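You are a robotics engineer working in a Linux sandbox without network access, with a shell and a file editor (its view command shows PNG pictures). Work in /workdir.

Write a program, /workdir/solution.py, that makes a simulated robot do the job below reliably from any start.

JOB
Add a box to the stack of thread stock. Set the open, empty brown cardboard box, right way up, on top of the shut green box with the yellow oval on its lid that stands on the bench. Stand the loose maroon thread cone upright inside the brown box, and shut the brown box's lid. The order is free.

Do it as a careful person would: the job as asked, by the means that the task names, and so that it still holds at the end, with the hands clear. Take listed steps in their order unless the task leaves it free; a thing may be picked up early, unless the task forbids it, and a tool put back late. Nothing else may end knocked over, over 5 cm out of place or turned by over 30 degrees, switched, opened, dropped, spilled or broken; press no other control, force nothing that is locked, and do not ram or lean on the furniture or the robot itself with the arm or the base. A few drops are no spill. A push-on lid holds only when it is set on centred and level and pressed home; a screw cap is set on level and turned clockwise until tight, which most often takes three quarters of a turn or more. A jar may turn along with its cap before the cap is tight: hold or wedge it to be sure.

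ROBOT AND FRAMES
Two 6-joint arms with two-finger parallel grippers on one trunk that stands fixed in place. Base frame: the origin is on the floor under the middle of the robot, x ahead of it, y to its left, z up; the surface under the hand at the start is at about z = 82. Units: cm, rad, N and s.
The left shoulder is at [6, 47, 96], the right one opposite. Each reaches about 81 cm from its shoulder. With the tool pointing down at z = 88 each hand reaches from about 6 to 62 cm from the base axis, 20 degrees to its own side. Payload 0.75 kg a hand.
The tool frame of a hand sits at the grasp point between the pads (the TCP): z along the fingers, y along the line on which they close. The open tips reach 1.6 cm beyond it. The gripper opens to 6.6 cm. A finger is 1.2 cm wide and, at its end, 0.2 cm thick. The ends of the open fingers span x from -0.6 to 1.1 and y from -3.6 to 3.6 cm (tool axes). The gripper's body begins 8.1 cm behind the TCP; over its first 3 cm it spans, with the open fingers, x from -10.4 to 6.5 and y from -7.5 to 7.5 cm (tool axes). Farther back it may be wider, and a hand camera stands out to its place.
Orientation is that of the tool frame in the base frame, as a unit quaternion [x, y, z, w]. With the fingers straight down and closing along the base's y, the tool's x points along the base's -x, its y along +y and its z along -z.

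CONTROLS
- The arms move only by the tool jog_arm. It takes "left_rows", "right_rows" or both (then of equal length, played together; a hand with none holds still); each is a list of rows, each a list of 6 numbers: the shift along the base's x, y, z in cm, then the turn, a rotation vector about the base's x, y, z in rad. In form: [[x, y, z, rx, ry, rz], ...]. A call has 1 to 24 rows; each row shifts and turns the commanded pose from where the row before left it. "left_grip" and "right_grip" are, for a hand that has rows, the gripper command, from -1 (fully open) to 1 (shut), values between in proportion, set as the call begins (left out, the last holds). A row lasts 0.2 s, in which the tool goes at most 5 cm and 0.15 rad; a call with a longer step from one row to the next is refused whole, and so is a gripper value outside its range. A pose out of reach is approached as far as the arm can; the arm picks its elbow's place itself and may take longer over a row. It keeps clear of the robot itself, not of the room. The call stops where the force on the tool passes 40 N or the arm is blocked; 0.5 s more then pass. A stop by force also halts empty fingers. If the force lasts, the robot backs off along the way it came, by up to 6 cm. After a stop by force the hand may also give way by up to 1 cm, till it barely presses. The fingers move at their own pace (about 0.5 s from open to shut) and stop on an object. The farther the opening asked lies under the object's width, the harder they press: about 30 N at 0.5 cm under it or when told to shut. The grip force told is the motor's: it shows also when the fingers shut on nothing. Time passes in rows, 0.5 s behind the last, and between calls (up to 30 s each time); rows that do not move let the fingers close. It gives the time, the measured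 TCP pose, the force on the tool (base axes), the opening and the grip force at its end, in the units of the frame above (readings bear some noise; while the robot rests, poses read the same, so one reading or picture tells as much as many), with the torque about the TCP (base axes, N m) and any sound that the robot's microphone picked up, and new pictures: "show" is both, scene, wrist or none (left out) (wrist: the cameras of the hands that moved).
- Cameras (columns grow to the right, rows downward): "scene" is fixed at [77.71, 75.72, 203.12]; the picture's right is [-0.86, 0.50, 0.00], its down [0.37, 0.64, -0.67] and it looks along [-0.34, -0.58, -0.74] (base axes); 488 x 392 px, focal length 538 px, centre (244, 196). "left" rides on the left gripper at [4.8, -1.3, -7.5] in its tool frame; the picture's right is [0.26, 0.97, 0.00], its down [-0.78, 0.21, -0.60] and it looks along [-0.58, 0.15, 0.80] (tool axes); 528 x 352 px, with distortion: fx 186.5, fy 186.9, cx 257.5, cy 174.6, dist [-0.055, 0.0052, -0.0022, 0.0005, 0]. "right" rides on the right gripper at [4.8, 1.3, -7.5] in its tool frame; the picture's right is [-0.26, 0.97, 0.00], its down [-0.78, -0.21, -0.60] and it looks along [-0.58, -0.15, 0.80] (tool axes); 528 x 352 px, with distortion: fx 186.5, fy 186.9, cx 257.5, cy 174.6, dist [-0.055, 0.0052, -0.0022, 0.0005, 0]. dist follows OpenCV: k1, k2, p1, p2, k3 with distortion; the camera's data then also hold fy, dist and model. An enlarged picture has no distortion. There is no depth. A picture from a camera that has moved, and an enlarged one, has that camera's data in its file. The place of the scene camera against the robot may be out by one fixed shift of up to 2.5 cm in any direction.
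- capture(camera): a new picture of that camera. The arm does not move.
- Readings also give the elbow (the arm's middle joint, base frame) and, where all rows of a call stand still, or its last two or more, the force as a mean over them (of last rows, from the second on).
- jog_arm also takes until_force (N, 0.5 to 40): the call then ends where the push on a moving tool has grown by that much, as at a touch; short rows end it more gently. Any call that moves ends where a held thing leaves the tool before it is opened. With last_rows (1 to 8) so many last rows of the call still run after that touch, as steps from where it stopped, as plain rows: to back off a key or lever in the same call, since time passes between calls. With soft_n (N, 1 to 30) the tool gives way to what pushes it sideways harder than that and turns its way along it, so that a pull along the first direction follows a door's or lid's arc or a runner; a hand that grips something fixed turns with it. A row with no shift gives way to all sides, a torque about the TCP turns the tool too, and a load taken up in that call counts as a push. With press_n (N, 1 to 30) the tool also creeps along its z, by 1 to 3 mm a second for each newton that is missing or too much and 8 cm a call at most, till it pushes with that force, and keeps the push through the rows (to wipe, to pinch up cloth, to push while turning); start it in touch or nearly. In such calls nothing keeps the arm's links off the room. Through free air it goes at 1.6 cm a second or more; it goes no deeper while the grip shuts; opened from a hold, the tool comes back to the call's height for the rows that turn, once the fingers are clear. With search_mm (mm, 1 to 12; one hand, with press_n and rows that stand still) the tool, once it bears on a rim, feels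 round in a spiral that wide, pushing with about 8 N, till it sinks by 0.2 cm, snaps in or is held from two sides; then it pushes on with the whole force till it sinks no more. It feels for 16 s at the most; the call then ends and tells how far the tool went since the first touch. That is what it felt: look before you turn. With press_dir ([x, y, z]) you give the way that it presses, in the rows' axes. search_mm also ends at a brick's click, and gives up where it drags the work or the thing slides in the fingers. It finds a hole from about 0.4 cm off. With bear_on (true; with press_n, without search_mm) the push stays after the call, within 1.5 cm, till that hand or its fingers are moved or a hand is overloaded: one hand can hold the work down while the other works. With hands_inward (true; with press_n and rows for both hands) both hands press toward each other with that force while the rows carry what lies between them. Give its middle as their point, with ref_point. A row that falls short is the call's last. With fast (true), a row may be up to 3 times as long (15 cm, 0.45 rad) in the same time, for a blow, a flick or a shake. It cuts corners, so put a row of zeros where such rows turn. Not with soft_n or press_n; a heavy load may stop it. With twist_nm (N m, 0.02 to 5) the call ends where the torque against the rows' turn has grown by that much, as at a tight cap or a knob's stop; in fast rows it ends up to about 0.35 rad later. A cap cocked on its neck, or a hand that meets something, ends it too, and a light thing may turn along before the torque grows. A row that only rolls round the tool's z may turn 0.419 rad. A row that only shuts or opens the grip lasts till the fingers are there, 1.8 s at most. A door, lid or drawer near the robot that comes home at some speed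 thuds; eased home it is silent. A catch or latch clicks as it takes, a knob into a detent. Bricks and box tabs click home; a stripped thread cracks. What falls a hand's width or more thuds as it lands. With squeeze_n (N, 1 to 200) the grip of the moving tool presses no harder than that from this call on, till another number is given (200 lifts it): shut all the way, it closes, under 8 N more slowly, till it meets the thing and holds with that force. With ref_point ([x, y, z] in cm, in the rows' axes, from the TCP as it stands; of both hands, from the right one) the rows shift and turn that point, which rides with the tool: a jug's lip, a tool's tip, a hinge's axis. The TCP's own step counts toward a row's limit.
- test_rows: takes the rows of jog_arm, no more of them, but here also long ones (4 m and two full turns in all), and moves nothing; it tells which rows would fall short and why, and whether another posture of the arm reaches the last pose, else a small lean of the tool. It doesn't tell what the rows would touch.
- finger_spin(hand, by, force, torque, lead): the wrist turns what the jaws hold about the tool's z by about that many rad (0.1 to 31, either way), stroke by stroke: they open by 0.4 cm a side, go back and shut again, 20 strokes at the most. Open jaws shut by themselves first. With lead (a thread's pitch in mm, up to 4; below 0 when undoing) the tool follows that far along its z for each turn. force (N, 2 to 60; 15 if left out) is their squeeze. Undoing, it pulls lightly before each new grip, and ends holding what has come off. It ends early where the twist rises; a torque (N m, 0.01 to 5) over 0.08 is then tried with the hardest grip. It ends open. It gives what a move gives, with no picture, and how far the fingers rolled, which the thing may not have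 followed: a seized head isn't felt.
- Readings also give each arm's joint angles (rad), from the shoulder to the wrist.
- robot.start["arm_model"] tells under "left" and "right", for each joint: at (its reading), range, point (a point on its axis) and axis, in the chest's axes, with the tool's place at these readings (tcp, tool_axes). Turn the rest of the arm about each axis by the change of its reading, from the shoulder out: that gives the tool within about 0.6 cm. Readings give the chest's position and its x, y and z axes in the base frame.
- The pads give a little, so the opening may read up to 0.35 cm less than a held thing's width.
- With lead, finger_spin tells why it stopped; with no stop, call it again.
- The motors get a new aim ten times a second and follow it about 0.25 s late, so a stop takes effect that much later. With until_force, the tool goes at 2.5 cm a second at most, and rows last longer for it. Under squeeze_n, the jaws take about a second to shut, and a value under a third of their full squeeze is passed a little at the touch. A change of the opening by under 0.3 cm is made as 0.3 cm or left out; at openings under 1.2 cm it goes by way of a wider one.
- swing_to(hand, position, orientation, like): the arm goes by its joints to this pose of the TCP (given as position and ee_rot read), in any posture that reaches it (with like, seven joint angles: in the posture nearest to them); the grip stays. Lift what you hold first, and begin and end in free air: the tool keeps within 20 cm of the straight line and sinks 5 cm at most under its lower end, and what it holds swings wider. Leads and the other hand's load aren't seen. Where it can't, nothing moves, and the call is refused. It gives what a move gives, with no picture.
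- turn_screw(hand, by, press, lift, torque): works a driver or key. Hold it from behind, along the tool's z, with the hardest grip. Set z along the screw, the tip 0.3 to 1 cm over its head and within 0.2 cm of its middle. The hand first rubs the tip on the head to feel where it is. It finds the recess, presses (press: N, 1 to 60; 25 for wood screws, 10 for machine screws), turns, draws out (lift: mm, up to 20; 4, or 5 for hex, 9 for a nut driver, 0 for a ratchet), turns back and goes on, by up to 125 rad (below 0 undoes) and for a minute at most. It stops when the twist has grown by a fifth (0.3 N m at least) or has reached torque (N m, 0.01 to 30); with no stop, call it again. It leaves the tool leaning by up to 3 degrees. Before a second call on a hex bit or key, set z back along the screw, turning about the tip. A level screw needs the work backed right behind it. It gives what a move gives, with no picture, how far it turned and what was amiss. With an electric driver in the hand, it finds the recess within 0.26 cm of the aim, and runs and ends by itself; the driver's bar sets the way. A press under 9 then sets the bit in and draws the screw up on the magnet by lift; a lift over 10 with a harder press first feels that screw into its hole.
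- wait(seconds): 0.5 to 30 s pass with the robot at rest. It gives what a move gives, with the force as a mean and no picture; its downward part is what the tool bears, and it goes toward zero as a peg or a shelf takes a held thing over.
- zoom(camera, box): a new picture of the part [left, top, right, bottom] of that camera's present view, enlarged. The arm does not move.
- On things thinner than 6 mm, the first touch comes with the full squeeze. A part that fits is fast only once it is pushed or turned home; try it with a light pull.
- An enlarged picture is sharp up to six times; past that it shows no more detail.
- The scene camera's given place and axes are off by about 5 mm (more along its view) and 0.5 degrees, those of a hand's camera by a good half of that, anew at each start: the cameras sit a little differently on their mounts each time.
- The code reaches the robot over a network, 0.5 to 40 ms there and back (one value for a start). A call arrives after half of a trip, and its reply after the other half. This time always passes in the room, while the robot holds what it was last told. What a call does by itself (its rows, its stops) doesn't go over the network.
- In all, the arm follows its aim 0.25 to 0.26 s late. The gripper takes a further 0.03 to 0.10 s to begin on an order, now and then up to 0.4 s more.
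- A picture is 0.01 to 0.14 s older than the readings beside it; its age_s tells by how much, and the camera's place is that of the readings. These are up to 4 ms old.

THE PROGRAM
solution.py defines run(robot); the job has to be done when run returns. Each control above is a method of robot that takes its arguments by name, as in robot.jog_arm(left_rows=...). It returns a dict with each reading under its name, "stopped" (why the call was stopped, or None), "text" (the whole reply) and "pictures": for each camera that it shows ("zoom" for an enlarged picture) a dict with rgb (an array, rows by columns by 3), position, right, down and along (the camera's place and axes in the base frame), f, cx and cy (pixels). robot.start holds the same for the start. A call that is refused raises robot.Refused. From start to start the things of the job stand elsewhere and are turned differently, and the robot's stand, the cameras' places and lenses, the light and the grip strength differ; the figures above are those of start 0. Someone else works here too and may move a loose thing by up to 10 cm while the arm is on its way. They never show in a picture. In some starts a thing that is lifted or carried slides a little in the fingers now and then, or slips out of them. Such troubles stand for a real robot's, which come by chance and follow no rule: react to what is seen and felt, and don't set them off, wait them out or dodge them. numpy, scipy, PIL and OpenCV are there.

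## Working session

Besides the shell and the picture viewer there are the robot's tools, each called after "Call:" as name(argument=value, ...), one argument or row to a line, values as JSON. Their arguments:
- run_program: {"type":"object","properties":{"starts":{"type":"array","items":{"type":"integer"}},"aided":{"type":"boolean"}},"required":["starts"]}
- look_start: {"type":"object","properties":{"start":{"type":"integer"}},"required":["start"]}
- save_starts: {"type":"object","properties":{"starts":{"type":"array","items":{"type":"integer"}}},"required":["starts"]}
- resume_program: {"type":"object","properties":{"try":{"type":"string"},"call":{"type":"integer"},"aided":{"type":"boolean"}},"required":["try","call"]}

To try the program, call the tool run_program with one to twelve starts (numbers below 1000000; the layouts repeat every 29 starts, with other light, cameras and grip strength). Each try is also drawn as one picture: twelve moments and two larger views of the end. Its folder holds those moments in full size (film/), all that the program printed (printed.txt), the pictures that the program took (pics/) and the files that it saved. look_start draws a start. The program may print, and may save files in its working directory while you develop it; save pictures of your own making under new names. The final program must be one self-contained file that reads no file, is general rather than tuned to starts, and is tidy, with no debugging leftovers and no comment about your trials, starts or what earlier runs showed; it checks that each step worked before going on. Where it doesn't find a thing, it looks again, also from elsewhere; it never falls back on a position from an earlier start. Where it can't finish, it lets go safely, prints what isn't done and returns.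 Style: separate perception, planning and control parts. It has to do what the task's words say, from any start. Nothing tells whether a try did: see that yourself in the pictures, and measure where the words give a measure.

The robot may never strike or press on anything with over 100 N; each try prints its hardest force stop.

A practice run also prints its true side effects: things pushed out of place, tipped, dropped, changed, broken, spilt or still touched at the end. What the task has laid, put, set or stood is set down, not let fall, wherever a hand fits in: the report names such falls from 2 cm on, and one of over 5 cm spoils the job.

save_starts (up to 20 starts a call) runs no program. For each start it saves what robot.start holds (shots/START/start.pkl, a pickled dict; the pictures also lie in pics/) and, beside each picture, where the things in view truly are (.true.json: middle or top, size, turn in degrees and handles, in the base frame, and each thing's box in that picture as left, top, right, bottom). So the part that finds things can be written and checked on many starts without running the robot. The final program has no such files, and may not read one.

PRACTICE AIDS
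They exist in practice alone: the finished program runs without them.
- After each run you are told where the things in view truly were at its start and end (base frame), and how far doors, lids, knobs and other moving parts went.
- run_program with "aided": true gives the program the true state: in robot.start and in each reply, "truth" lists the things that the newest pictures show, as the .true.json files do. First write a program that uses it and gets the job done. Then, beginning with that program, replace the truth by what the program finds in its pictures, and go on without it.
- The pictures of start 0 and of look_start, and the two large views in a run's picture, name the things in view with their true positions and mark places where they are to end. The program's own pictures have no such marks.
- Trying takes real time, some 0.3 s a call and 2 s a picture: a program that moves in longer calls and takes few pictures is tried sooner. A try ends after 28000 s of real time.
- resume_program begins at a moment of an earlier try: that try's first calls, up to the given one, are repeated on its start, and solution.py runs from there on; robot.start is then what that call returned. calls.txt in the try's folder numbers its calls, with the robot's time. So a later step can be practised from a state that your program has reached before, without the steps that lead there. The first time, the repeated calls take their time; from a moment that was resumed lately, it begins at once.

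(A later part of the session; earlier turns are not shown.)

```bash
cd /workdir; ls; wc -l src/*.py; cat src/a_head.py src/e_job.py
```

```text
dev
pics
runs
shots
solution.py
src
src_v1
src_v2
src_v3
start0
tab.py
  142 src/a_head.py
  405 src/b_perception.py
   98 src/bb_eyes.py
  479 src/c_planning.py
  157 src/d_control.py
  577 src/e_job.py
 1858 total
"""Stack the open brown box on the green box, stand the maroon cone in it and shut its lid.

Parts: geometry, perception, planning, control, and the job that ties them together.
Lengths are in cm, angles in degrees unless a name says otherwise.
"""
import itertools
from collections import Counter, namedtuple

import cv2
import numpy as np
from scipy.ndimage import maximum_filter
from scipy.optimize import minimize
from scipy.spatial.transform import Rotation

# ======================================================================================
# Geometry
# ======================================================================================

UP = np.array([0.0, 0.0, 1.0])
BENCH_Z = 82.0

# The frame of a thing lies in the middle of its underside. The brown box has its x toward
# the front, away from the hinge; both boxes are long in y.
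BROWN = np.array([6.0, 10.0, 9.7])      # half width, half length, height
GREEN = np.array([6.25, 13.0, 11.8])
WALL = 0.3
HINGE = np.array([-6.0, 0.0, 9.8])
LID_LENGTH = 12.15
FLAP = np.array([11.8, 9.4, -1.85])     # a corner of the tuck flap, in the lid's frame
LID_OPEN, LID_AJAR = 110.0, 8.0     # ajar, the flap rests on the rim
CONE_HEIGHT = 8.7
CONE_PROFILE = np.array([[0.0, 2.15], [0.6, 2.25], [6.9, 1.7], [7.3, 0.9], [8.7, 0.85]])  # z, radius

GRIP_HEIGHT = 4.3

# Cuts through a finger, in the tool frame: z, least and greatest x, outer y beyond the pad.
FINGER = np.array([[1.6, -0.3, 0.8, 0.2], [0.0, -0.7, 1.3, 0.8], [-1.3, -1.1, 1.7, 1.3],
                   [-2.6, -1.5, 2.2, 1.9], [-4.0, -2.0, 3.2, 2.4], [-5.3, -2.3, 3.4, 2.7],
                   [-6.6, -2.3, 2.8, 2.8], [-8.0, -1.7, 2.5, 2.8]])
FINGERTIP = np.array([[[1.21, 0.97, -0.4], [0.65, 0.53, 1.6]], [[0.65, 0, 1.6], [-0.14, 0, 1.6]],
                      [[-0.14, 0, 1.6], [-0.59, 0, -0.9]]])     # the edges that its camera sees
TIP = np.array([0.0, 0.0, 1.6])
FULL_OPEN = 6.6
CAMERA = np.array([4.8, 0.0, -7.5])     # a hand's camera in the tool frame


def about(axis, degrees):
    return Rotation.from_euler(axis, degrees, degrees=True).as_matrix()


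def from_rotvec(vector):
    return Rotation.from_rotvec(vector).as_matrix()


def to_rotvec(matrix):
    return Rotation.from_matrix(matrix).as_rotvec()


def norm(vectors):
    return np.linalg.norm(vectors, axis=-1)


def unit(vectors):
    return vectors / np.maximum(norm(vectors), 1e-9)[..., None]


def wrap(degrees, period=360.0):
    return (degrees + period / 2) % period - period / 2


def heading(vector):
    return float(np.degrees(np.arctan2(vector[1], vector[0])))


def turn_between(a, b):
    """The smallest rotation that takes direction a to direction b."""
    axis = np.cross(a, b)
    return from_rotvec(unit(axis) * np.arctan2(norm(axis), a @ b))


class Pose:
    """A place p and a rotation R."""

    def __init__(self, p, R=np.eye(3)):
        self.p, self.R = np.array(p, float), R

    def __call__(self, points):
        return np.asarray(points, float) @ self.R.T + self.p

    def __matmul__(self, other):
        return Pose(self(other.p), self.R @ other.R)

    def inverse(self):
        return Pose(-self.R.T @ self.p, self.R.T)

    def shifted(self, shift):
        return Pose(self.p + shift, self.R)

    def raised(self, height):
        return self.shifted(height * UP)

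    def backed(self, distance):
        return self.shifted(-distance * self.R[:, 2])

    def turned(self, R, pivot):
        return Pose(pivot + R @ (self.p - pivot), R @ self.R)

    def levelled(self, z=None):
        return standing(self.p[0], self.p[1], self.p[2] if z is None else z, self.yaw)

    @property
    def yaw(self):
        return heading(turn_between(self.R[:, 2], UP) @ self.R[:, 0])

    @property
    def tilt(self):
        return float(np.degrees(np.arccos(np.clip(self.R[2, 2], -1, 1))))


def standing(x, y, z, yaw=0.0):
    return Pose([x, y, z], about('z', yaw))


def lying(x, y, z, yaw=0.0):
    """The cone on its side on the level z, with its middle over x and y and its top toward yaw."""
    R = about('z', yaw) @ about('y', 95)
    return Pose([x, y, z + 1.9] - CONE_HEIGHT / 2 * R[:, 2], R)


def middle(cone):
    return cone([0, 0, CONE_HEIGHT / 2])


def height_of_width(width):
    """The height at which the tapering cone is so wide."""
    return float(np.interp(width / 2, CONE_PROFILE[:0:-1, 1], CONE_PROFILE[:0:-1, 0]))


def lid_frame(angle):
    """The lid in the brown box's frame, with x from the hinge to the free edge."""
    return Pose(HINGE, about('y', -angle))



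# ======================================================================================
# The job
# ======================================================================================

class Job:
    """Takes up the cone, stacks the box, stands the cone in it and shuts the lid. The cone comes
    first, as the open lid of the stacked box may overhang the place where it stands."""

    ROUNDS, REPEATS = 40, 4

    def __init__(self, robot):
        self.refused = robot.Refused
        link = Link(robot)
        self.left, self.right = Arm(link, 'left'), Arm(link, 'right')
        self.eyes = Eyes(robot, (self.left, self.right))
        self.green = self.box = self.cone = None
        self.lid = LID_OPEN
        self.loading = self.cone_hold = self.grip_opening = self.box_hold = self.box_goal = None
        self.spare_reach = 1.2
        self.cone_inside = False
        self.tries = Counter()

    # ---- getting about

    def obstacles(self, cone=True, box=True):
        blocks = [BENCH]
        if self.green is not None:
            blocks.append(solid_block(self.green, GREEN))
        if box and self.box is not None and self.box_hold is None:
            blocks += brown_blocks(self.box, self.lid)
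        if cone and self.cone is not None and self.cone_hold is None:
            blocks.append(solid_block(self.cone, np.array([2.0, 2.0, CONE_HEIGHT])))
        return blocks

    def travel(self, arm, goal, detours=(), tolerance=0.3):
        balls, pace = hand_balls(arm.side, arm.opening), Arm.FREE
        if arm is self.left and self.cone_hold is not None:
            balls, pace = np.vstack([balls, cone_balls(self.cone_hold)]), Arm.CARRY
        other = self.right if arm is self.left else self.left
        blocks = self.obstacles() + other.reach.blocks(other.tool)
        arm.follow(route(arm.reach, arm.aim, goal, balls, blocks, detours), pace, tolerance)

    def park(self, arm):
        sights = [thing([0, y, z]) for thing in (self.green, self.box) if thing is not None
                  for y in (-10, 0, 10) for z in (5, 20)]
        sights = sights or [[x, y, BENCH_Z + 8] for x in (35, 55) for y in (-25, -5, 15)]
        goal = parking_pose(arm.reach, self.eyes.wide.origin, sights)
        if norm(goal.p - arm.aim.p) > 1:
            self.travel(arm, goal, tolerance=1.5)

    # ---- finding the boxes

    def search_by_hand(self, shape, spots, levels, turn):
        for x, y in spots:
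            arm = self.left if y > 5 and self.cone_hold is None else self.right
            spot = np.array([x, y, BENCH_Z])
            for pose in viewing_poses(arm.reach, spot, [heading(spot - arm.reach.shoulder)]):
                self.travel(arm, pose, tolerance=1)
                view = self.eyes.wrist(arm)
                fit = max((self.eyes.sweep(view, shape, self.eyes.expect(arm, standing(x, y, z, 270), 2), 20, turn)
                           for z in levels), key=merit)
                found = self.eyes.unskew(arm, fit) if fit.score > 0.55 and fit.seen > 70 else None
                self.park(arm)
                if found is not None:
                    return found
        return None

    def search(self, name, shape, spots, levels, turn):
        pose = (self.eyes.search_scene(shape, spots, levels, turn)
                or self.search_by_hand(shape, spots, levels, turn))
        if pose is None:
            raise Setback(f'the {name} box is not to be seen')
        return pose

    def survey(self):
        """Find both boxes without knowing anything about their places."""
        for arm in (self.left, self.right):
            self.park(arm)
        green = self.search('green', green_shape(), [(48, 5), (48, -30), (48, 40)], [BENCH_Z], 90)
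        x, y = green.p[:2]
        box = self.search('brown', brown_shape(self.lid), [(x + 5, y - 28), (x + 5, y + 28)], [BENCH_Z], 180)
        self.green, self.box = green.levelled(BENCH_Z), box.levelled(BENCH_Z)

    def align_scene(self):
        """Use the left hand's sight of the green box to take out the scene camera's sideways error."""
        arm = self.left
        for pose in viewing_poses(arm.reach, self.green.p, [heading(self.green.p - arm.reach.shoulder)]):
            self.travel(arm, pose, tolerance=1)
            fit = self.eyes.track(self.eyes.wrist(arm), green_shape(), self.eyes.expect(arm, self.green, 2))
            if fit is not None and fit.score > 0.55:
                error = 0.8 * (self.green.p - self.eyes.unskew(arm, fit).p) * [1, 1, 0]
                self.eyes.correct_scene(error)
                self.green, self.box = self.green.shifted(-error), self.box.shifted(-error)
        self.choose_loading()

    def choose_loading(self):
        """Plan the filling of the box, each time with more reach to spare."""
        self.loading = plan_loading(self.left.reach, self.green, self.spare_reach)
        self.spare_reach += 1.5

    def on_top(self, pose):
        return pose.p[2] > BENCH_Z + GREEN[2] / 2

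    def grounded(self, pose):
        """A pose of the brown box, put on the level of the bench or of the green box's top."""
        return pose.levelled(BENCH_Z + self.on_top(pose) * GREEN[2])

    def look_at_green(self, view):
        view.hide_box(self.box, BROWN, self.green.p)
        fit = self.eyes.track(view, green_shape(), self.eyes.expect(None, self.green, 0.7), 11, 24)
        if fit is not None:
            self.green = fit.pose.levelled(BENCH_Z)

    def refresh(self):
        """Bring the places of both boxes and the angle of the lid up to date."""
        self.box = self.grounded(self.box)
        self.look_at_green(self.eyes.scene(self.green([0, 0, 7]), 24))
        view = self.eyes.scene(self.box([0, 0, 7]), 27)
        if not self.on_top(self.box):
            view.hide_box(self.green, GREEN, self.box.p)
        shape = brown_shape(self.lid)
        fit = self.eyes.track(view, shape, self.eyes.expect(None, self.box, 1.2), 12, 42)
        if fit is None:
            self.box = self.grounded(self.search('brown', shape, [self.box.p[:2], self.green.p[:2] + [5, -28]],
                                                 [BENCH_Z, BENCH_Z + GREEN[2]], 180))
        else:
            self.box, self.lid = self.grounded(fit.pose), lid_angle(view, fit.pose, self.lid)

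    def see_box(self, arm, place, radius=0, turn=0, lid=False):
        """Measure the standing brown box with a hand's camera, given how far off it may well be
        and how far at the most, and its lid if asked. Tells whether it was seen."""
        view = self.eyes.wrist(arm, self.cone_hold if arm is self.left else None)
        fit = self.eyes.track(view, brown_shape(self.lid), self.eyes.expect(arm, self.box, place), radius, turn)
        if fit is None or fit.pose.tilt > 11:
            return False
        if lid:
            self.lid = lid_angle(view, fit.pose, self.lid)
        self.box = self.eyes.unskew(arm, fit)
        return True

    def stands_within(self, place, across, along, turn):
        """Whether the brown box stands on the green one, this close to a place."""
        off = stack_pose(self.green, place).inverse() @ self.box
        return self.on_top(self.box) and abs(off.p[0]) < across and abs(off.p[1]) < along and abs(off.yaw) < turn

    # ---- the cone

    @property
    def spare_spot(self):
        """A place on the bench beside the green box, clear of the lid of the stacked box."""
        return self.green.p + [-3, 28, 0]

    def find_cone(self):
        arm, centre = self.left, self.green.p + [0, 22, 0]
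        spots = [(centre + shift, azimuth) for shift, azimuth in (
            ([0, 0, 0], 0), ([0, 0, 0], -60), ([0, 20, 0], -20), ([15, 0, 0], -30), ([-8, -12, 0], -50))]
        if self.cone is not None:
            spots.insert(0, (np.r_[self.cone.p[:2], BENCH_Z], heading(self.cone.p - arm.reach.shoulder)))
        for spot, azimuth in spots:
            for pose in viewing_poses(arm.reach, spot, [azimuth]):
                self.travel(arm, pose, tolerance=1)
                view = self.eyes.wrist(arm)
                view.hide_box(self.green, GREEN, spot)
                cone = self.eyes.loose_cone(arm, view, spot, 22)
                if cone is not None:
                    return cone
        raise Setback('the cone is not to be seen')

    def see_cone(self, radius):
        """Measure the loose cone from close by; gives how far it has shifted, or None if that is much."""
        arm, before = self.left, self.cone
        seen = self.eyes.loose_cone(arm, self.eyes.wrist(arm), np.r_[middle(before)[:2], BENCH_Z], radius, 3)
        if seen is None:
            raise Setback('the cone is no longer where it was')
        self.cone, shift = seen, middle(seen) - middle(before)
        return shift if norm(shift[:2]) < 1.5 and seen.R[:, 2] @ before.R[:, 2] > 0.97 else None

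    def take_cone(self):
        arm = self.left
        arm.grip(FULL_OPEN)
        self.cone = self.find_cone()

        def planned():
            return plan_cone_grasp(arm.reach, self.cone, self.loading, self.spare_spot, self.obstacles(cone=False))

        self.travel(arm, arm.reach.drawn_in(planned().backed(10).raised(4)), tolerance=1)
        self.see_cone(12)
        for _ in range(4):
            grasp = planned()
            self.travel(arm, grasp.backed(6).raised(1))
            shift = self.see_cone(12)
            if shift is not None:
                break
        else:
            raise Setback('the cone does not stay in its place')
        grasp = grasp.shifted(shift)
        arm.creep([grasp.backed(4.5), grasp.backed(1.5)])
        self.grip_cone(grasp)
        arm.creep([arm.aim.raised(3)])
        self.check_cone()

    def grip_cone(self, grasp):
        """Bring the narrow fingertips right onto the cone's axis, and shut them."""
        arm = self.left
        for _ in range(5):
            shift = self.see_cone(4)
            if shift is None or norm(shift) > 1.5:
                raise Setback('the cone is not between the fingers')
            grasp = grasp.shifted(shift)
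            miss = grasp(TIP) - arm.tool(TIP)
            if (np.abs(miss @ grasp.R) < [0.2, 0.5, 0.4]).all():
                break
            arm.creep([grasp], 0.9)
        arm.grip(0, squeeze_n=18)
        if not self.gripping():
< truncated lines 379-399 >
... unfit for the box, or has slid so that it may slip out."""
        slant = (self.cone_hold.inverse() @ cone_hold(self.loading.lean)).tilt
        return slant > 15 or (self.tries['stand_cone'] < 5 and (slant > 4.5 or self.cone_slipping()))

    def release_cone(self, goal, beyond, opening):
        arm = self.left
        arm.set_down(goal, beyond)
        arm.ease_off()
        arm.grip(opening)
        self.cone, self.cone_hold = arm.tool @ self.cone_hold, None

    def stand_cone(self):
        """Stand the held cone on the bench, to be taken anew; right below, if it is slipping."""
        arm = self.left
        cone = arm.tool @ self.cone_hold
        if not (self.cone_slipping() and cone.tilt < 12 and cone.p[2] < BENCH_Z + 6):
            tool, _ = plan_standing(arm.reach, arm.aim, self.cone_hold, self.spare_spot, self.obstacles())
            cone = tool @ self.cone_hold
            self.travel(arm, tool.raised(5))
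        self.check_cone()
        self.release_cone(cone.levelled(BENCH_Z) @ self.cone_hold.inverse(), 2.0, FULL_OPEN)
        arm.creep([arm.aim.backed(4).raised(1), arm.aim.backed(8).raised(4)])

    def hold_cone_aside(self):
        spot = self.spare_spot + 4 * UP
        pose = standing(*spot, heading(spot - self.left.reach.shoulder)) @ self.cone_hold.inverse()
        if norm(pose.p - self.left.aim.p) > 3:
            self.travel(self.left, pose, tolerance=1.5)

    def plan_entry(self, doubt=0.0):
        """The hand's way into the brown box, in the box's frame. The box may be so much nearer than it seems."""
        reach = self.left.reach
        for nearer in (0.0, doubt, 2 * doubt):
            box = self.box.shifted(-nearer * reach.outward(self.box.p))
            path = entry_path(reach, box, self.lid, self.cone_hold)
            if path is not None:
                return [box.inverse() @ pose for pose in path]
        self.choose_loading()
        raise Setback('the inside of the box is out of reach')

    def put_cone(self):
        arm = self.left
        above = self.box @ self.plan_entry(0.8)[0]
        door = doorstep(arm.reach, self.box, above)
        self.travel(arm, door, around_lid(self.box, arm.aim, above))
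        if not self.see_box(arm, 1.2, 11, 24):
            arm.follow([arm.reach.leaned_out(door.turned(about('z', 25), door.p).raised(2))], Arm.CARRY)
            if not self.see_box(arm, 1.2, 11, 24):
                raise Setback('the box is not in front of the cone')
        path = self.plan_entry(0.8)
        try:
            arm.follow([self.box @ path[0]], Arm.CARRY)
            self.check_cone()
            self.see_box(arm, 0.6)
            path = self.plan_entry()
            arm.follow([self.box @ path[0]], Arm.FINE)
            arm.creep([self.box @ pose for pose in path[1:3]])
            self.see_box(arm, 0.4)
            arm.creep([self.box @ pose for pose in path[3:-1]])
            self.release_cone(self.box @ path[-1], 1.0, CONE_RELEASE_OPENING)
        except Setback:
            self.note_losses()
            raise
        finally:
            poses = [self.box @ pose for pose in path[::-1]]
            arm.creep([pose for pose in poses if pose.p[2] > arm.aim.p[2] + 1], 1.4)
            arm.follow([doorstep(arm.reach, self.box, poses[-1])], Arm.CARRY, 1)
        self.cone_inside = self.look_inside(presume=True)

    def over_box(self, cone):
        return cone is not None and (np.abs(self.box.inverse()(cone.p)[:2]) < BROWN[:2]).all()

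    def look_inside(self, presume=False):
        """Whether the cone stands in the brown box; as presumed, if it is not seen from any side."""
        spot = self.box([*self.box.inverse()(self.cone.p)[:2], WALL])
        arms, visited = (self.left, self.right), []
        options = [(share - 0.1 * (arm is self.right), arm, pose) for arm in arms
                   for share, pose in lookouts(arm.reach, self.box, self.lid, spot, self.obstacles())]
        for _, arm, pose in sorted(options, key=lambda option: -option[0]):
            if len(visited) < 3 and all(norm(pose(CAMERA) - eye) > 6 for eye in visited):
                visited.append(pose(CAMERA))
                self.park(self.right if arm is self.left else self.left)
                arm.grip(FULL_OPEN)
                self.travel(arm, pose, around_lid(self.box, arm.aim, pose), 1)
                local = self.box.inverse()(spot)
                self.see_box(arm, 1.0)
                spot = self.box(local)
                seen = self.eyes.cone_in_box(arm, self.box, self.lid, spot)
                if seen is not None and self.over_box(seen):
                    if seen.tilt > 45:
                        raise Impasse('the cone has fallen over inside the box')
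                    return True
        self.cone = None
        return presume

    # ---- the box

    def loading_pose(self):
        return stack_pose(self.green, self.loading.place)

    def take_box(self):
        arm = self.right
        arm.grip(FULL_OPEN)
        for _ in range(4):
            grasp, goal = plan_transfer(arm.reach, self.box, self.lid, self.green, self.loading_pose())
            expected = self.box @ grasp
            self.travel(arm, pinch_viewpoint(arm.reach, expected, self.obstacles()), tolerance=1)
            if not self.see_box(arm, 1.5, 12, 42):
                raise Setback('the brown box is not in front of the hand')
            if steps_between(expected, self.box @ grasp, 3.5, 0.25) > 1:
                continue
            expected = self.box @ grasp
            self.travel(arm, pinch_standoff(arm.reach, expected))
            if self.see_box(arm, 0.6, 12, 42) and steps_between(expected, self.box @ grasp, 2, 0.12) == 1:
                break
        else:
            raise Setback('the brown box does not stay in its place')
        arm.grip(PINCH_OPENING)
        pinch = self.box @ grasp
        arm.follow([arm.reach.drawn_in(pinch.raised(5.5), Reach.UTMOST)], Arm.FINE)
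        arm.creep([pinch.raised(4), pinch.raised(1)])
        arm.creep([pinch], 0.6)
        self.pinch_box(goal)

    def pinch_box(self, goal):
        arm = self.right
        arm.grip(0)
        if not self.pinching():
            raise Setback('the fingers missed the wall of the box')
        self.box_hold, self.box_goal = arm.tool.inverse() @ self.box, goal

    def pinching(self):
        return 0.08 < self.right.opening < 1.0

    def see_stack(self):
        """Measure in the scene camera the brown box, held over the green box or standing on it."""
        arm, held = self.right, self.box_hold is not None
        if held:
            self.box = arm.tool @ self.box_hold
        belief = Belief(self.box, 1.0, 1, 0.6, 4, arm.tool.p) if held else self.eyes.expect(None, self.box, 1.5)
        view = self.eyes.scene(self.box([0, 0, 3]), 25)
        fit = self.eyes.track(view, brown_shape(self.lid), belief)
        if fit is not None:
            self.box = fit.pose if held else self.grounded(fit.pose)
        if held:
            self.box_hold = arm.tool.inverse() @ self.box
        self.look_at_green(view)
        self.box_goal = self.loading_pose()

    def put_box(self):
        arm, on_top = self.right, self.on_top(self.box_goal)

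        def end():
            return self.box_goal @ self.box_hold.inverse()

        arm.follow(carry_waypoints(arm.reach, arm.aim, end()), Arm.CARRY, 0.5)
        if on_top:
            self.see_stack()
            arm.follow([end().raised(CARRY_GAP)], Arm.FINE)
        for tries_left in (2, 1, 0):
            self.release_box(end(), 2.5)
            if on_top:
                self.see_stack()
            if not (on_top and tries_left) or self.stands_within(self.loading.place, 0.7, 1.0, 4):
                break
            self.pinch_box(self.box_goal)
            arm.creep([arm.aim.raised(2.0)])
            arm.follow([end().raised(2.0)], Arm.FINE)
        arm.creep([arm.aim.raised(6)])
        self.park(arm)

    def release_box(self, goal, beyond):
        arm = self.right
        if not self.pinching():
            raise Setback('the box is not in the fingers')
        arm.set_down(goal, beyond)
        arm.ease_off()
        box = self.grounded(arm.tool @ self.box_hold)
        arm.grip(PINCH_OPENING)
        self.box, self.box_hold = box, None

    def lower_box(self):
        """Set the held box down where it is."""
        arm = self.right
        box = arm.tool @ self.box_hold
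        over_green = (np.abs(self.green.inverse()(box.p)[:2]) < GREEN[:2]).all()
        self.release_box(arm.aim.raised(BENCH_Z + over_green * GREEN[2] - box.p[2]), 2.5)

    def square_up(self):
        """Push the shut box toward the middle of the green box, along or across it."""
        off = stack_pose(self.green).inverse() @ self.box
        axis = int(-off.p[1] > abs(off.p[0]))
        wall = np.sign(off.p[axis]) * np.eye(3)[axis]
        change = off.inverse() @ Pose(off.p * (1 - np.abs(wall)) * [1, 1, 0] + off.p[2] * UP)

        def planned(arm):
            return plan_push(arm.reach, self.box, self.box @ change, wall, self.obstacles(box=False))

        arm = min((self.left, self.right), key=lambda arm: planned(arm)[1])
        arm.grip(FULL_OPEN)
        self.travel(arm, planned(arm)[0][0], tolerance=0.5)
        if not self.see_box(arm, 1.2, 6, 18):
            raise Setback('the wall of the box is not in front of the hand')
        (standoff, touch, end), _ = planned(arm)
        arm.follow([touch.shifted(self.box.R @ wall * 2)], Arm.FINE)
        arm.creep([touch, end], 0.7)
        self.box = self.box @ change
        arm.follow([standoff], Arm.CARRY, 1)
        self.park(arm)

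    # ---- the lid

    def face_front(self):
        """Bring the right hand before the box's front wall, and measure the box from there."""
        arm = self.right
        arm.grip(FULL_OPEN)
        self.travel(arm, backstop_pose(self.box).shifted(self.box.R @ [7, 0, 4]), tolerance=0.5)
        if not self.see_box(arm, 1.2, 6, 18):
            raise Setback('the front of the box is not to be seen')

    def shut_lid(self):
        arm, helper = self.left, self.right
        arm.grip(0)
        poses = plan_lid_sweep(arm.reach, self.box, self.lid)
        behind = poses[0].shifted(self.box.R @ [-3, 0, 1])
        self.travel(arm, behind, around_lid(self.box, arm.aim, behind))
        top = self.box.p[2] + HINGE[2]
        self.face_front()
        backstop = backstop_pose(self.box)
        helper.follow([backstop.shifted(self.box.R @ [2, 0, 0])], Arm.FINE)
        helper.creep([backstop], 0.7)
        arm.creep(poses, 2.0)
        arm.set_down(poses[-1].raised(top + 0.5 - poses[-1](TIP)[2]), 2.0)
        self.lid = 0.0
        arm.creep([arm.aim.raised(5)], 2.5)
        helper.follow([backstop.shifted(self.box.R @ [7, 0, 4])], Arm.CARRY, 1)
        self.park(arm)
        self.see_box(helper, 0.6, lid=True)
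        self.park(helper)

    # ---- the whole

    def undone(self):
        stacked = self.box is not None and self.box_hold is None and self.stands_within((0, 0), 2.5, 4.5, 20)
        return [task for task, done in (('the brown box is not squarely on the green box', stacked),
                                        ('the cone does not stand in the brown box', self.cone_inside),
                                        ('the lid is not shut', self.lid < LID_AJAR)) if not done]

    def next_step(self):
        """The next thing that is to be done, or None."""
        if self.box is None:
            return self.survey
        if self.loading is None:
            return self.align_scene
        if self.box_hold is not None:
            return self.put_box
        if self.cone_hold is None and not self.cone_inside:
            self.cone_inside = self.over_box(self.cone) and self.look_inside()
            if not self.cone_inside:
                return self.take_cone
        if self.cone_hold is not None:
            if not self.needs_regrip():
                self.hold_cone_aside()
                self.check_cone()
            if self.needs_regrip():
                return self.stand_cone
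        else:
            self.park(self.left)
        self.park(self.right)
        self.refresh()
        if not self.cone_inside:
            return self.put_cone if self.stands_within(self.loading.place, 1.8, 2.2, 12) else self.take_box
        if self.lid >= LID_AJAR and self.tries['shut_lid'] < 3:
            return self.shut_lid
        off = stack_pose(self.green).inverse()(self.box.p)
        if self.on_top(self.box) and max(abs(off[0]), -off[1]) > 1.2 and self.tries['square_up'] < 4:
            return self.square_up
        return None

    def note_losses(self):
        """Take note of what has left the fingers, and of where it did so."""
        if self.box_hold is not None and not self.pinching():
            self.box, self.box_hold = self.grounded(self.right.tool @ self.box_hold), None
        if self.cone_hold is not None and not self.gripping():
            self.cone, self.cone_hold = Pose([*(self.left.tool @ self.cone_hold).p[:2], BENCH_Z]), None

    def recover(self):
        """Make sure of what the hands hold, and take empty hands out of the way."""
        self.note_losses()
        for arm, hold, opening in ((self.left, self.cone_hold, FULL_OPEN), (self.right, self.box_hold, PINCH_OPENING)):
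            if hold is None:
                arm.grip(opening)
                if arm.aim.p[2] < BENCH_Z + 26:
                    arm.creep([arm.aim.raised(6)], 2.0)
                self.park(arm)

    def let_go(self):
        """Set down what the hands still hold, and take them clear."""
        for _ in range(3):
            try:
                self.note_losses()
                if self.box_hold is not None:
                    self.lower_box()
                if self.cone_hold is not None:
                    self.stand_cone()
                self.recover()
                return
            except (Setback, self.refused) as setback:
                print(f'Setback while letting go: {setback}')

    def work(self):
        """Go from step to step; tells whether that came to its proper end."""
        troubled = False
        for _ in range(self.ROUNDS):
            try:
                if troubled:
                    self.recover()
                troubled = False
                step = self.next_step()
                if step is None:
                    return True
                self.tries[step.__name__] += 1
                step()
            except (Setback, self.refused) as setback:
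                print(f'Setback: {setback}')
                self.tries[str(setback)] += 1
                troubled = True
                if isinstance(setback, Impasse) or self.tries[str(setback)] >= self.REPEATS:
                    break
        return False

    def run(self):
        if not self.work():
            self.let_go()
        undone = self.undone()
        print(f'Not done: {"; ".join(undone)}.' if undone else 'Done.')


def run(robot):
    Job(robot).run()
```

```bash
cd /workdir; sed -n 228,262p src/e_job.py; cat src/bb_eyes.py src/d_control.py
```

```text
        if not self.gripping():
            raise Setback('the cone is not in the fingers')
        sunk = height_of_width(self.left.opening) - self.cone_hold.inverse()(TIP)[2]
        self.cone_hold = self.cone_hold @ Pose(-sunk * UP)

    def cone_slipping(self):
        opening = self.left.opening
        return opening > self.grip_opening + 0.04 or height_of_width(opening) > GRIP_HEIGHT + 1.3

    def needs_regrip(self):
        """Whether the cone sits in the fingers unfit for the box, or has slid so that it may slip out."""
        slant = (self.cone_hold.inverse() @ cone_hold(self.loading.lean)).tilt
        return slant > 15 or (self.tries['stand_cone'] < 5 and (slant > 4.5 or self.cone_slipping()))

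    def release_cone(self, goal, beyond, opening):
        arm = self.left
        arm.set_down(goal, beyond)
        arm.ease_off()
        arm.grip(opening)
        self.cone, self.cone_hold = arm.tool @ self.cone_hold, None

    def stand_cone(self):
        """Stand the held cone on the bench, to be taken anew; right below, if it is slipping."""
        arm = self.left
        cone = arm.tool @ self.cone_hold
        if not (self.cone_slipping() and cone.tilt < 12 and cone.p[2] < BENCH_Z + 6):
            tool, _ = plan_standing(arm.reach, arm.aim, self.cone_hold, self.spare_spot, self.obstacles())
            cone = tool @ self.cone_hold
            self.travel(arm, tool.raised(5))
        self.check_cone()
        self.release_cone(cone.levelled(BENCH_Z) @ self.cone_hold.inverse(), 2.0, FULL_OPEN)
        arm.creep([arm.aim.backed(4).raised(1), arm.aim.backed(8).raised(4)])

    def hold_cone_aside(self):
        spot = self.spare_spot + 4 * UP


class Eyes:
    """Takes pictures and finds the things of the job in them."""

    KEPT, FOUND, SURE = 0.34, 0.44, 0.6     # scores for a thing in its place, elsewhere, beyond doubt

    def __init__(self, robot, arms):
        self.robot, self.arms = robot, arms
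        self.wide = View(robot.start['pictures']['scene'])
        self.scene_error = np.zeros(3)
        self.mount_errors = {arm.side: mount_error(View(robot.start['pictures'][arm.side]), arm.tool, arm.opening)
                             for arm in arms}

    def correct_scene(self, error):
        """Take note that things appear shifted by this much more in the scene camera."""
        self.scene_error = self.scene_error + error
        self.wide.origin = self.wide.origin - error

    def scene(self, centre, radius):
        size = self.wide.size
        half = np.minimum(radius * self.wide.scale(centre) * size / size[1], size / 2)
        middle = np.clip(self.wide.project(centre), half, size - half)
        box = np.clip(np.r_[middle - half, middle + half], 0, np.r_[size, size])
        picture = self.robot.zoom(camera='scene', box=box.tolist())['pictures']['zoom']
        view = View(picture, Pose(-self.scene_error))
        for arm in self.arms:
            centres, radii = arm.reach.balls(arm.tool, hand_balls(arm.side, arm.opening))
            view.hide_balls(centres, radii + 0.8)
        return view

    def wrist(self, arm, cone_hold=None):
        picture = self.robot.capture(camera=arm.side)['pictures'][arm.side]
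        correction = Pose([0, 0, 0]).turned(arm.skew, arm.tool.p)
        view = View(picture, correction.shifted(-arm.tool.R @ self.mount_errors[arm.side]))
        hide_fingers(view, arm.tool, arm.opening)
        if cone_hold is not None:
            view.hide((arm.tool @ cone_hold)(cone_hull()), 8)
        return view

    @staticmethod
    def expect(arm, pose, place):
        """A belief about a thing at rest, for a hand's camera or else for the scene camera."""
        if arm is None:
            return Belief(pose, place, 0.4 + 0.7 * place)
        return Belief(pose, place, 0.4 + 0.7 * place, 0.15 + place / 4, arm.skew_doubt, arm.tool.p)

    @staticmethod
    def unskew(arm, fit):
        """Correct a hand's skew by its camera's fit of a level thing; gives the thing's pose."""
        arm.correct_skew(fit.swing.T)
        return fit.pose.turned(fit.swing.T, arm.tool.p).levelled()

    @staticmethod
    def sweep(view, shape, belief, radius, turn):
        """The best fit within a radius and a turn, made sure against better ones next to it."""
        fit = locate(view, shape, belief, radius, turn, 8 + int(radius + turn / 20))
        if norm(fit.pose.p - belief.pose.p) > radius / 2:
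            again = locate(view, shape, belief.moved(fit.pose.levelled(belief.pose.p[2])), 6, 12)
            fit = max(fit, again, key=merit)
        return fit

    def track(self, view, shape, belief, radius=0, turn=0):
        """The fit of a box where it is expected or, if clearly better, farther off; else None."""
        near = locate(view, shape, belief)
        if radius and merit(near) < self.SURE:
            far = self.sweep(view, shape, belief, radius, turn)
            if merit(far) > merit(near) + 0.1 and far.score > self.FOUND:
                return far
        return near if near.score > self.KEPT else None

    def search_scene(self, shape, spots, levels, turn):
        """Search round some spots for a box, and confirm the best fit in a close picture."""
        fits = []
        for x, y in spots:
            view = self.scene(np.array([x, y, BENCH_Z + 8]), 38)
            fits += [self.sweep(view, shape, Belief(standing(x, y, z, 270), 1, 1), 24, turn) for z in levels]
            if max(fit.score for fit in fits) > self.SURE - 0.05:
                break
        guess = max(fits, key=merit).pose
        fit = self.sweep(self.scene(guess([0, 0, 8]), 22), shape, Belief(guess.levelled(), 1, 1), 7, 18)
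        return fit.pose if fit.score > self.FOUND else None

    def loose_cone(self, arm, view, place, radius, near=0.0):
        """The cone, standing or lying, round a place and on its level; None if it is not seen.
        So near to the place, less evidence will do."""
        fit = locate_cone(view, self.expect(arm, Pose(place), 2), radius)
        if fit.score < self.SURE:
            fallen = locate_cone(view, self.expect(arm, lying(*place), 2), radius + 4, range(0, 360, 15))
            fit = fallen if fallen.score > fit.score + 0.04 else fit
        needed = self.KEPT if norm((middle(fit.pose) - place)[:2]) < near else self.FOUND - 0.02
        return fit.pose if fit.score > needed else None

    def cone_in_box(self, arm, box, lid, place):
        view = self.wrist(arm)
        for corners in brown_shape(lid).screens(*box.inverse()([place, view.origin])):
            view.hide(box(corners), 2)
        return self.loose_cone(arm, view, place, 6)

# ======================================================================================
# Control
# ======================================================================================

class Setback(Exception):
    """A step did not go as planned; the job looks at things again and carries on."""


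class Bump(Setback):
    """The hand met something."""


class Impasse(Setback):
    """Something has happened that the job has no way to mend."""


class Link:
    """The robot, and its newest readings."""

    def __init__(self, robot):
        self.robot, self.readings = robot, robot.start

    def jog(self, **arguments):
        self.readings = self.robot.jog_arm(**arguments)
        return self.readings['stopped']


class Arm:
    """Moves one hand along poses, and makes up for the sag and friction of its joints."""

    FREE, CARRY, FINE = (4.0, 0.13), (2.4, 0.08), (1.2, 0.05)   # cm and rad in the longest row

    def __init__(self, link, side):
        self.link, self.side = link, side
        self.reach = Reach(side, link.readings)
        self.skew = np.eye(3)       # from the orientation as read to the one the cameras show
        self.sighted = None         # where the skew was measured last
        self.resync()

    def read(self, name):
        return self.link.readings[f'{self.side}_{name}']

    @property
    def tool(self):
        return Pose(self.read('position'), self.skew @ Rotation.from_quat(self.read('ee_rot')).as_matrix())

    @property
    def opening(self):
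        return self.read('width')

    @property
    def skew_doubt(self):
        """By how many degrees the skew may have changed since it was measured."""
        if self.sighted is None:
            return 3.5
        move = self.sighted.inverse() @ self.tool
        return min(1 + 0.06 * norm(move.p) + 2 * norm(to_rotvec(move.R)), 3.0)

    def resync(self):
        self.aim = self.tool
        self.command = Pose(self.aim.p, self.skew.T @ self.aim.R)
        self.bias = np.zeros(6)

    def correct_skew(self, R):
        """Take note that the hand is truly turned by R from where it was thought to be."""
        self.skew = from_rotvec(to_rotvec(R @ self.skew))
        self.aim = Pose(self.aim.p, R @ self.aim.R)
        self.sighted = self.tool

    def jog(self, rows, **options):
        stopped = self.link.jog(**{f'{self.side}_rows': rows}, **options)
        if stopped:
            self.resync()
            raise (Setback if 'held thing' in stopped else Bump)(f'the {self.side} arm stopped: {stopped}')

    def play(self, poses):
        rows = []
        for pose in poses:
            command = Pose(pose.p + self.bias[:3], from_rotvec(self.bias[3:]) @ self.skew.T @ pose.R)
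            count = steps_between(self.command, command, 4.8, 0.145)
            row = np.r_[command.p - self.command.p, to_rotvec(command.R @ self.command.R.T)] / count
            rows += [row.tolist()] * count
            self.command, self.aim = command, pose
        for first in range(0, len(rows), 24):
            self.jog(rows[first:first + 24])

    def error(self):
        tool = self.tool
        return np.r_[self.aim.p - tool.p, to_rotvec(self.aim.R @ tool.R.T)]

    def learn(self, gain=1.0):
        limit = [5, 5, 5, 0.25, 0.25, 0.25]
        self.bias = np.clip(self.bias + gain * self.error(), np.negative(limit), limit)

    def glide(self, goal, pace):
        """Ease along the straight line to the goal, as far as it is within reach."""
        start = self.aim
        count = steps_between(start, goal, pace[0] / 1.5, pace[1] / 1.5)
        pieces = int(np.ceil(count / 22))
        shares = np.linspace(0, 1, int(np.ceil(count / pieces)) + 1)[1:]
        for piece in range(pieces):
            self.play([self.reach.drawn_in(blend(start, goal, (piece + share) / pieces), Reach.UTMOST)
                       for share in shares ** 2 * (3 - 2 * shares)])

    def settle(self, tolerance=0.25):
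        for _ in range(3):
            error = self.error()
            if norm(error[:3]) < tolerance and norm(error[3:]) < tolerance / 12:
                break
            self.learn()
            self.play([self.aim])

    def follow(self, waypoints, pace, tolerance=0.25):
        for waypoint in waypoints[:-1]:
            self.glide(waypoint, pace)
            self.settle(1.2)
        self.glide(waypoints[-1], pace)
        self.settle(tolerance)

    def creep(self, waypoints, stride=1.6):
        """Go in short strides, each of which makes up for the error of the one before."""
        for goal in waypoints:
            start = self.aim
            count = steps_between(start, goal, stride, 0.08)
            for share in np.arange(1, count + 1) / count:
                self.glide(blend(start, goal, share), self.FINE)
                self.learn(0.8)

    def set_down(self, goal, beyond):
        """Lower the hand step by step to the goal, and up to so far beyond it, till it stalls on
        something. Tells whether it did. At first the friction of the joints stalls it too."""
        step, stalled, allowed = 0.5, 0.0, 2.5
        try:
            while self.tool.p[2] > goal.p[2] - beyond and stalled < allowed:
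                height = self.tool.p[2]
                pose = blend(self.aim, goal, step / max(self.aim.p[2] - goal.p[2] - 1, step))
                self.glide(Pose([*pose.p[:2], self.aim.p[2] - step], pose.R), self.FINE)
                sunk = height - self.tool.p[2]
                stalled += step - sunk
                if sunk > step / 2:
                    stalled, allowed, lag = 0.0, 0.75, self.error()[2]
                    self.aim = self.aim.raised(-lag)
                    self.bias[2] += lag
                    self.learn(0.8)
        except Bump:
            return True
        return stalled >= allowed

    def ease_off(self):
        """Stop pressing down."""
        self.glide(self.aim.raised(max(-self.error()[2] - 0.15, 0)), self.FINE)

    def grip(self, opening, **options):
        value = float(np.clip(1 - 2 * opening / FULL_OPEN, -1, 1))
        self.jog([[0.0] * 6], **{f'{self.side}_grip': value}, **options)
```

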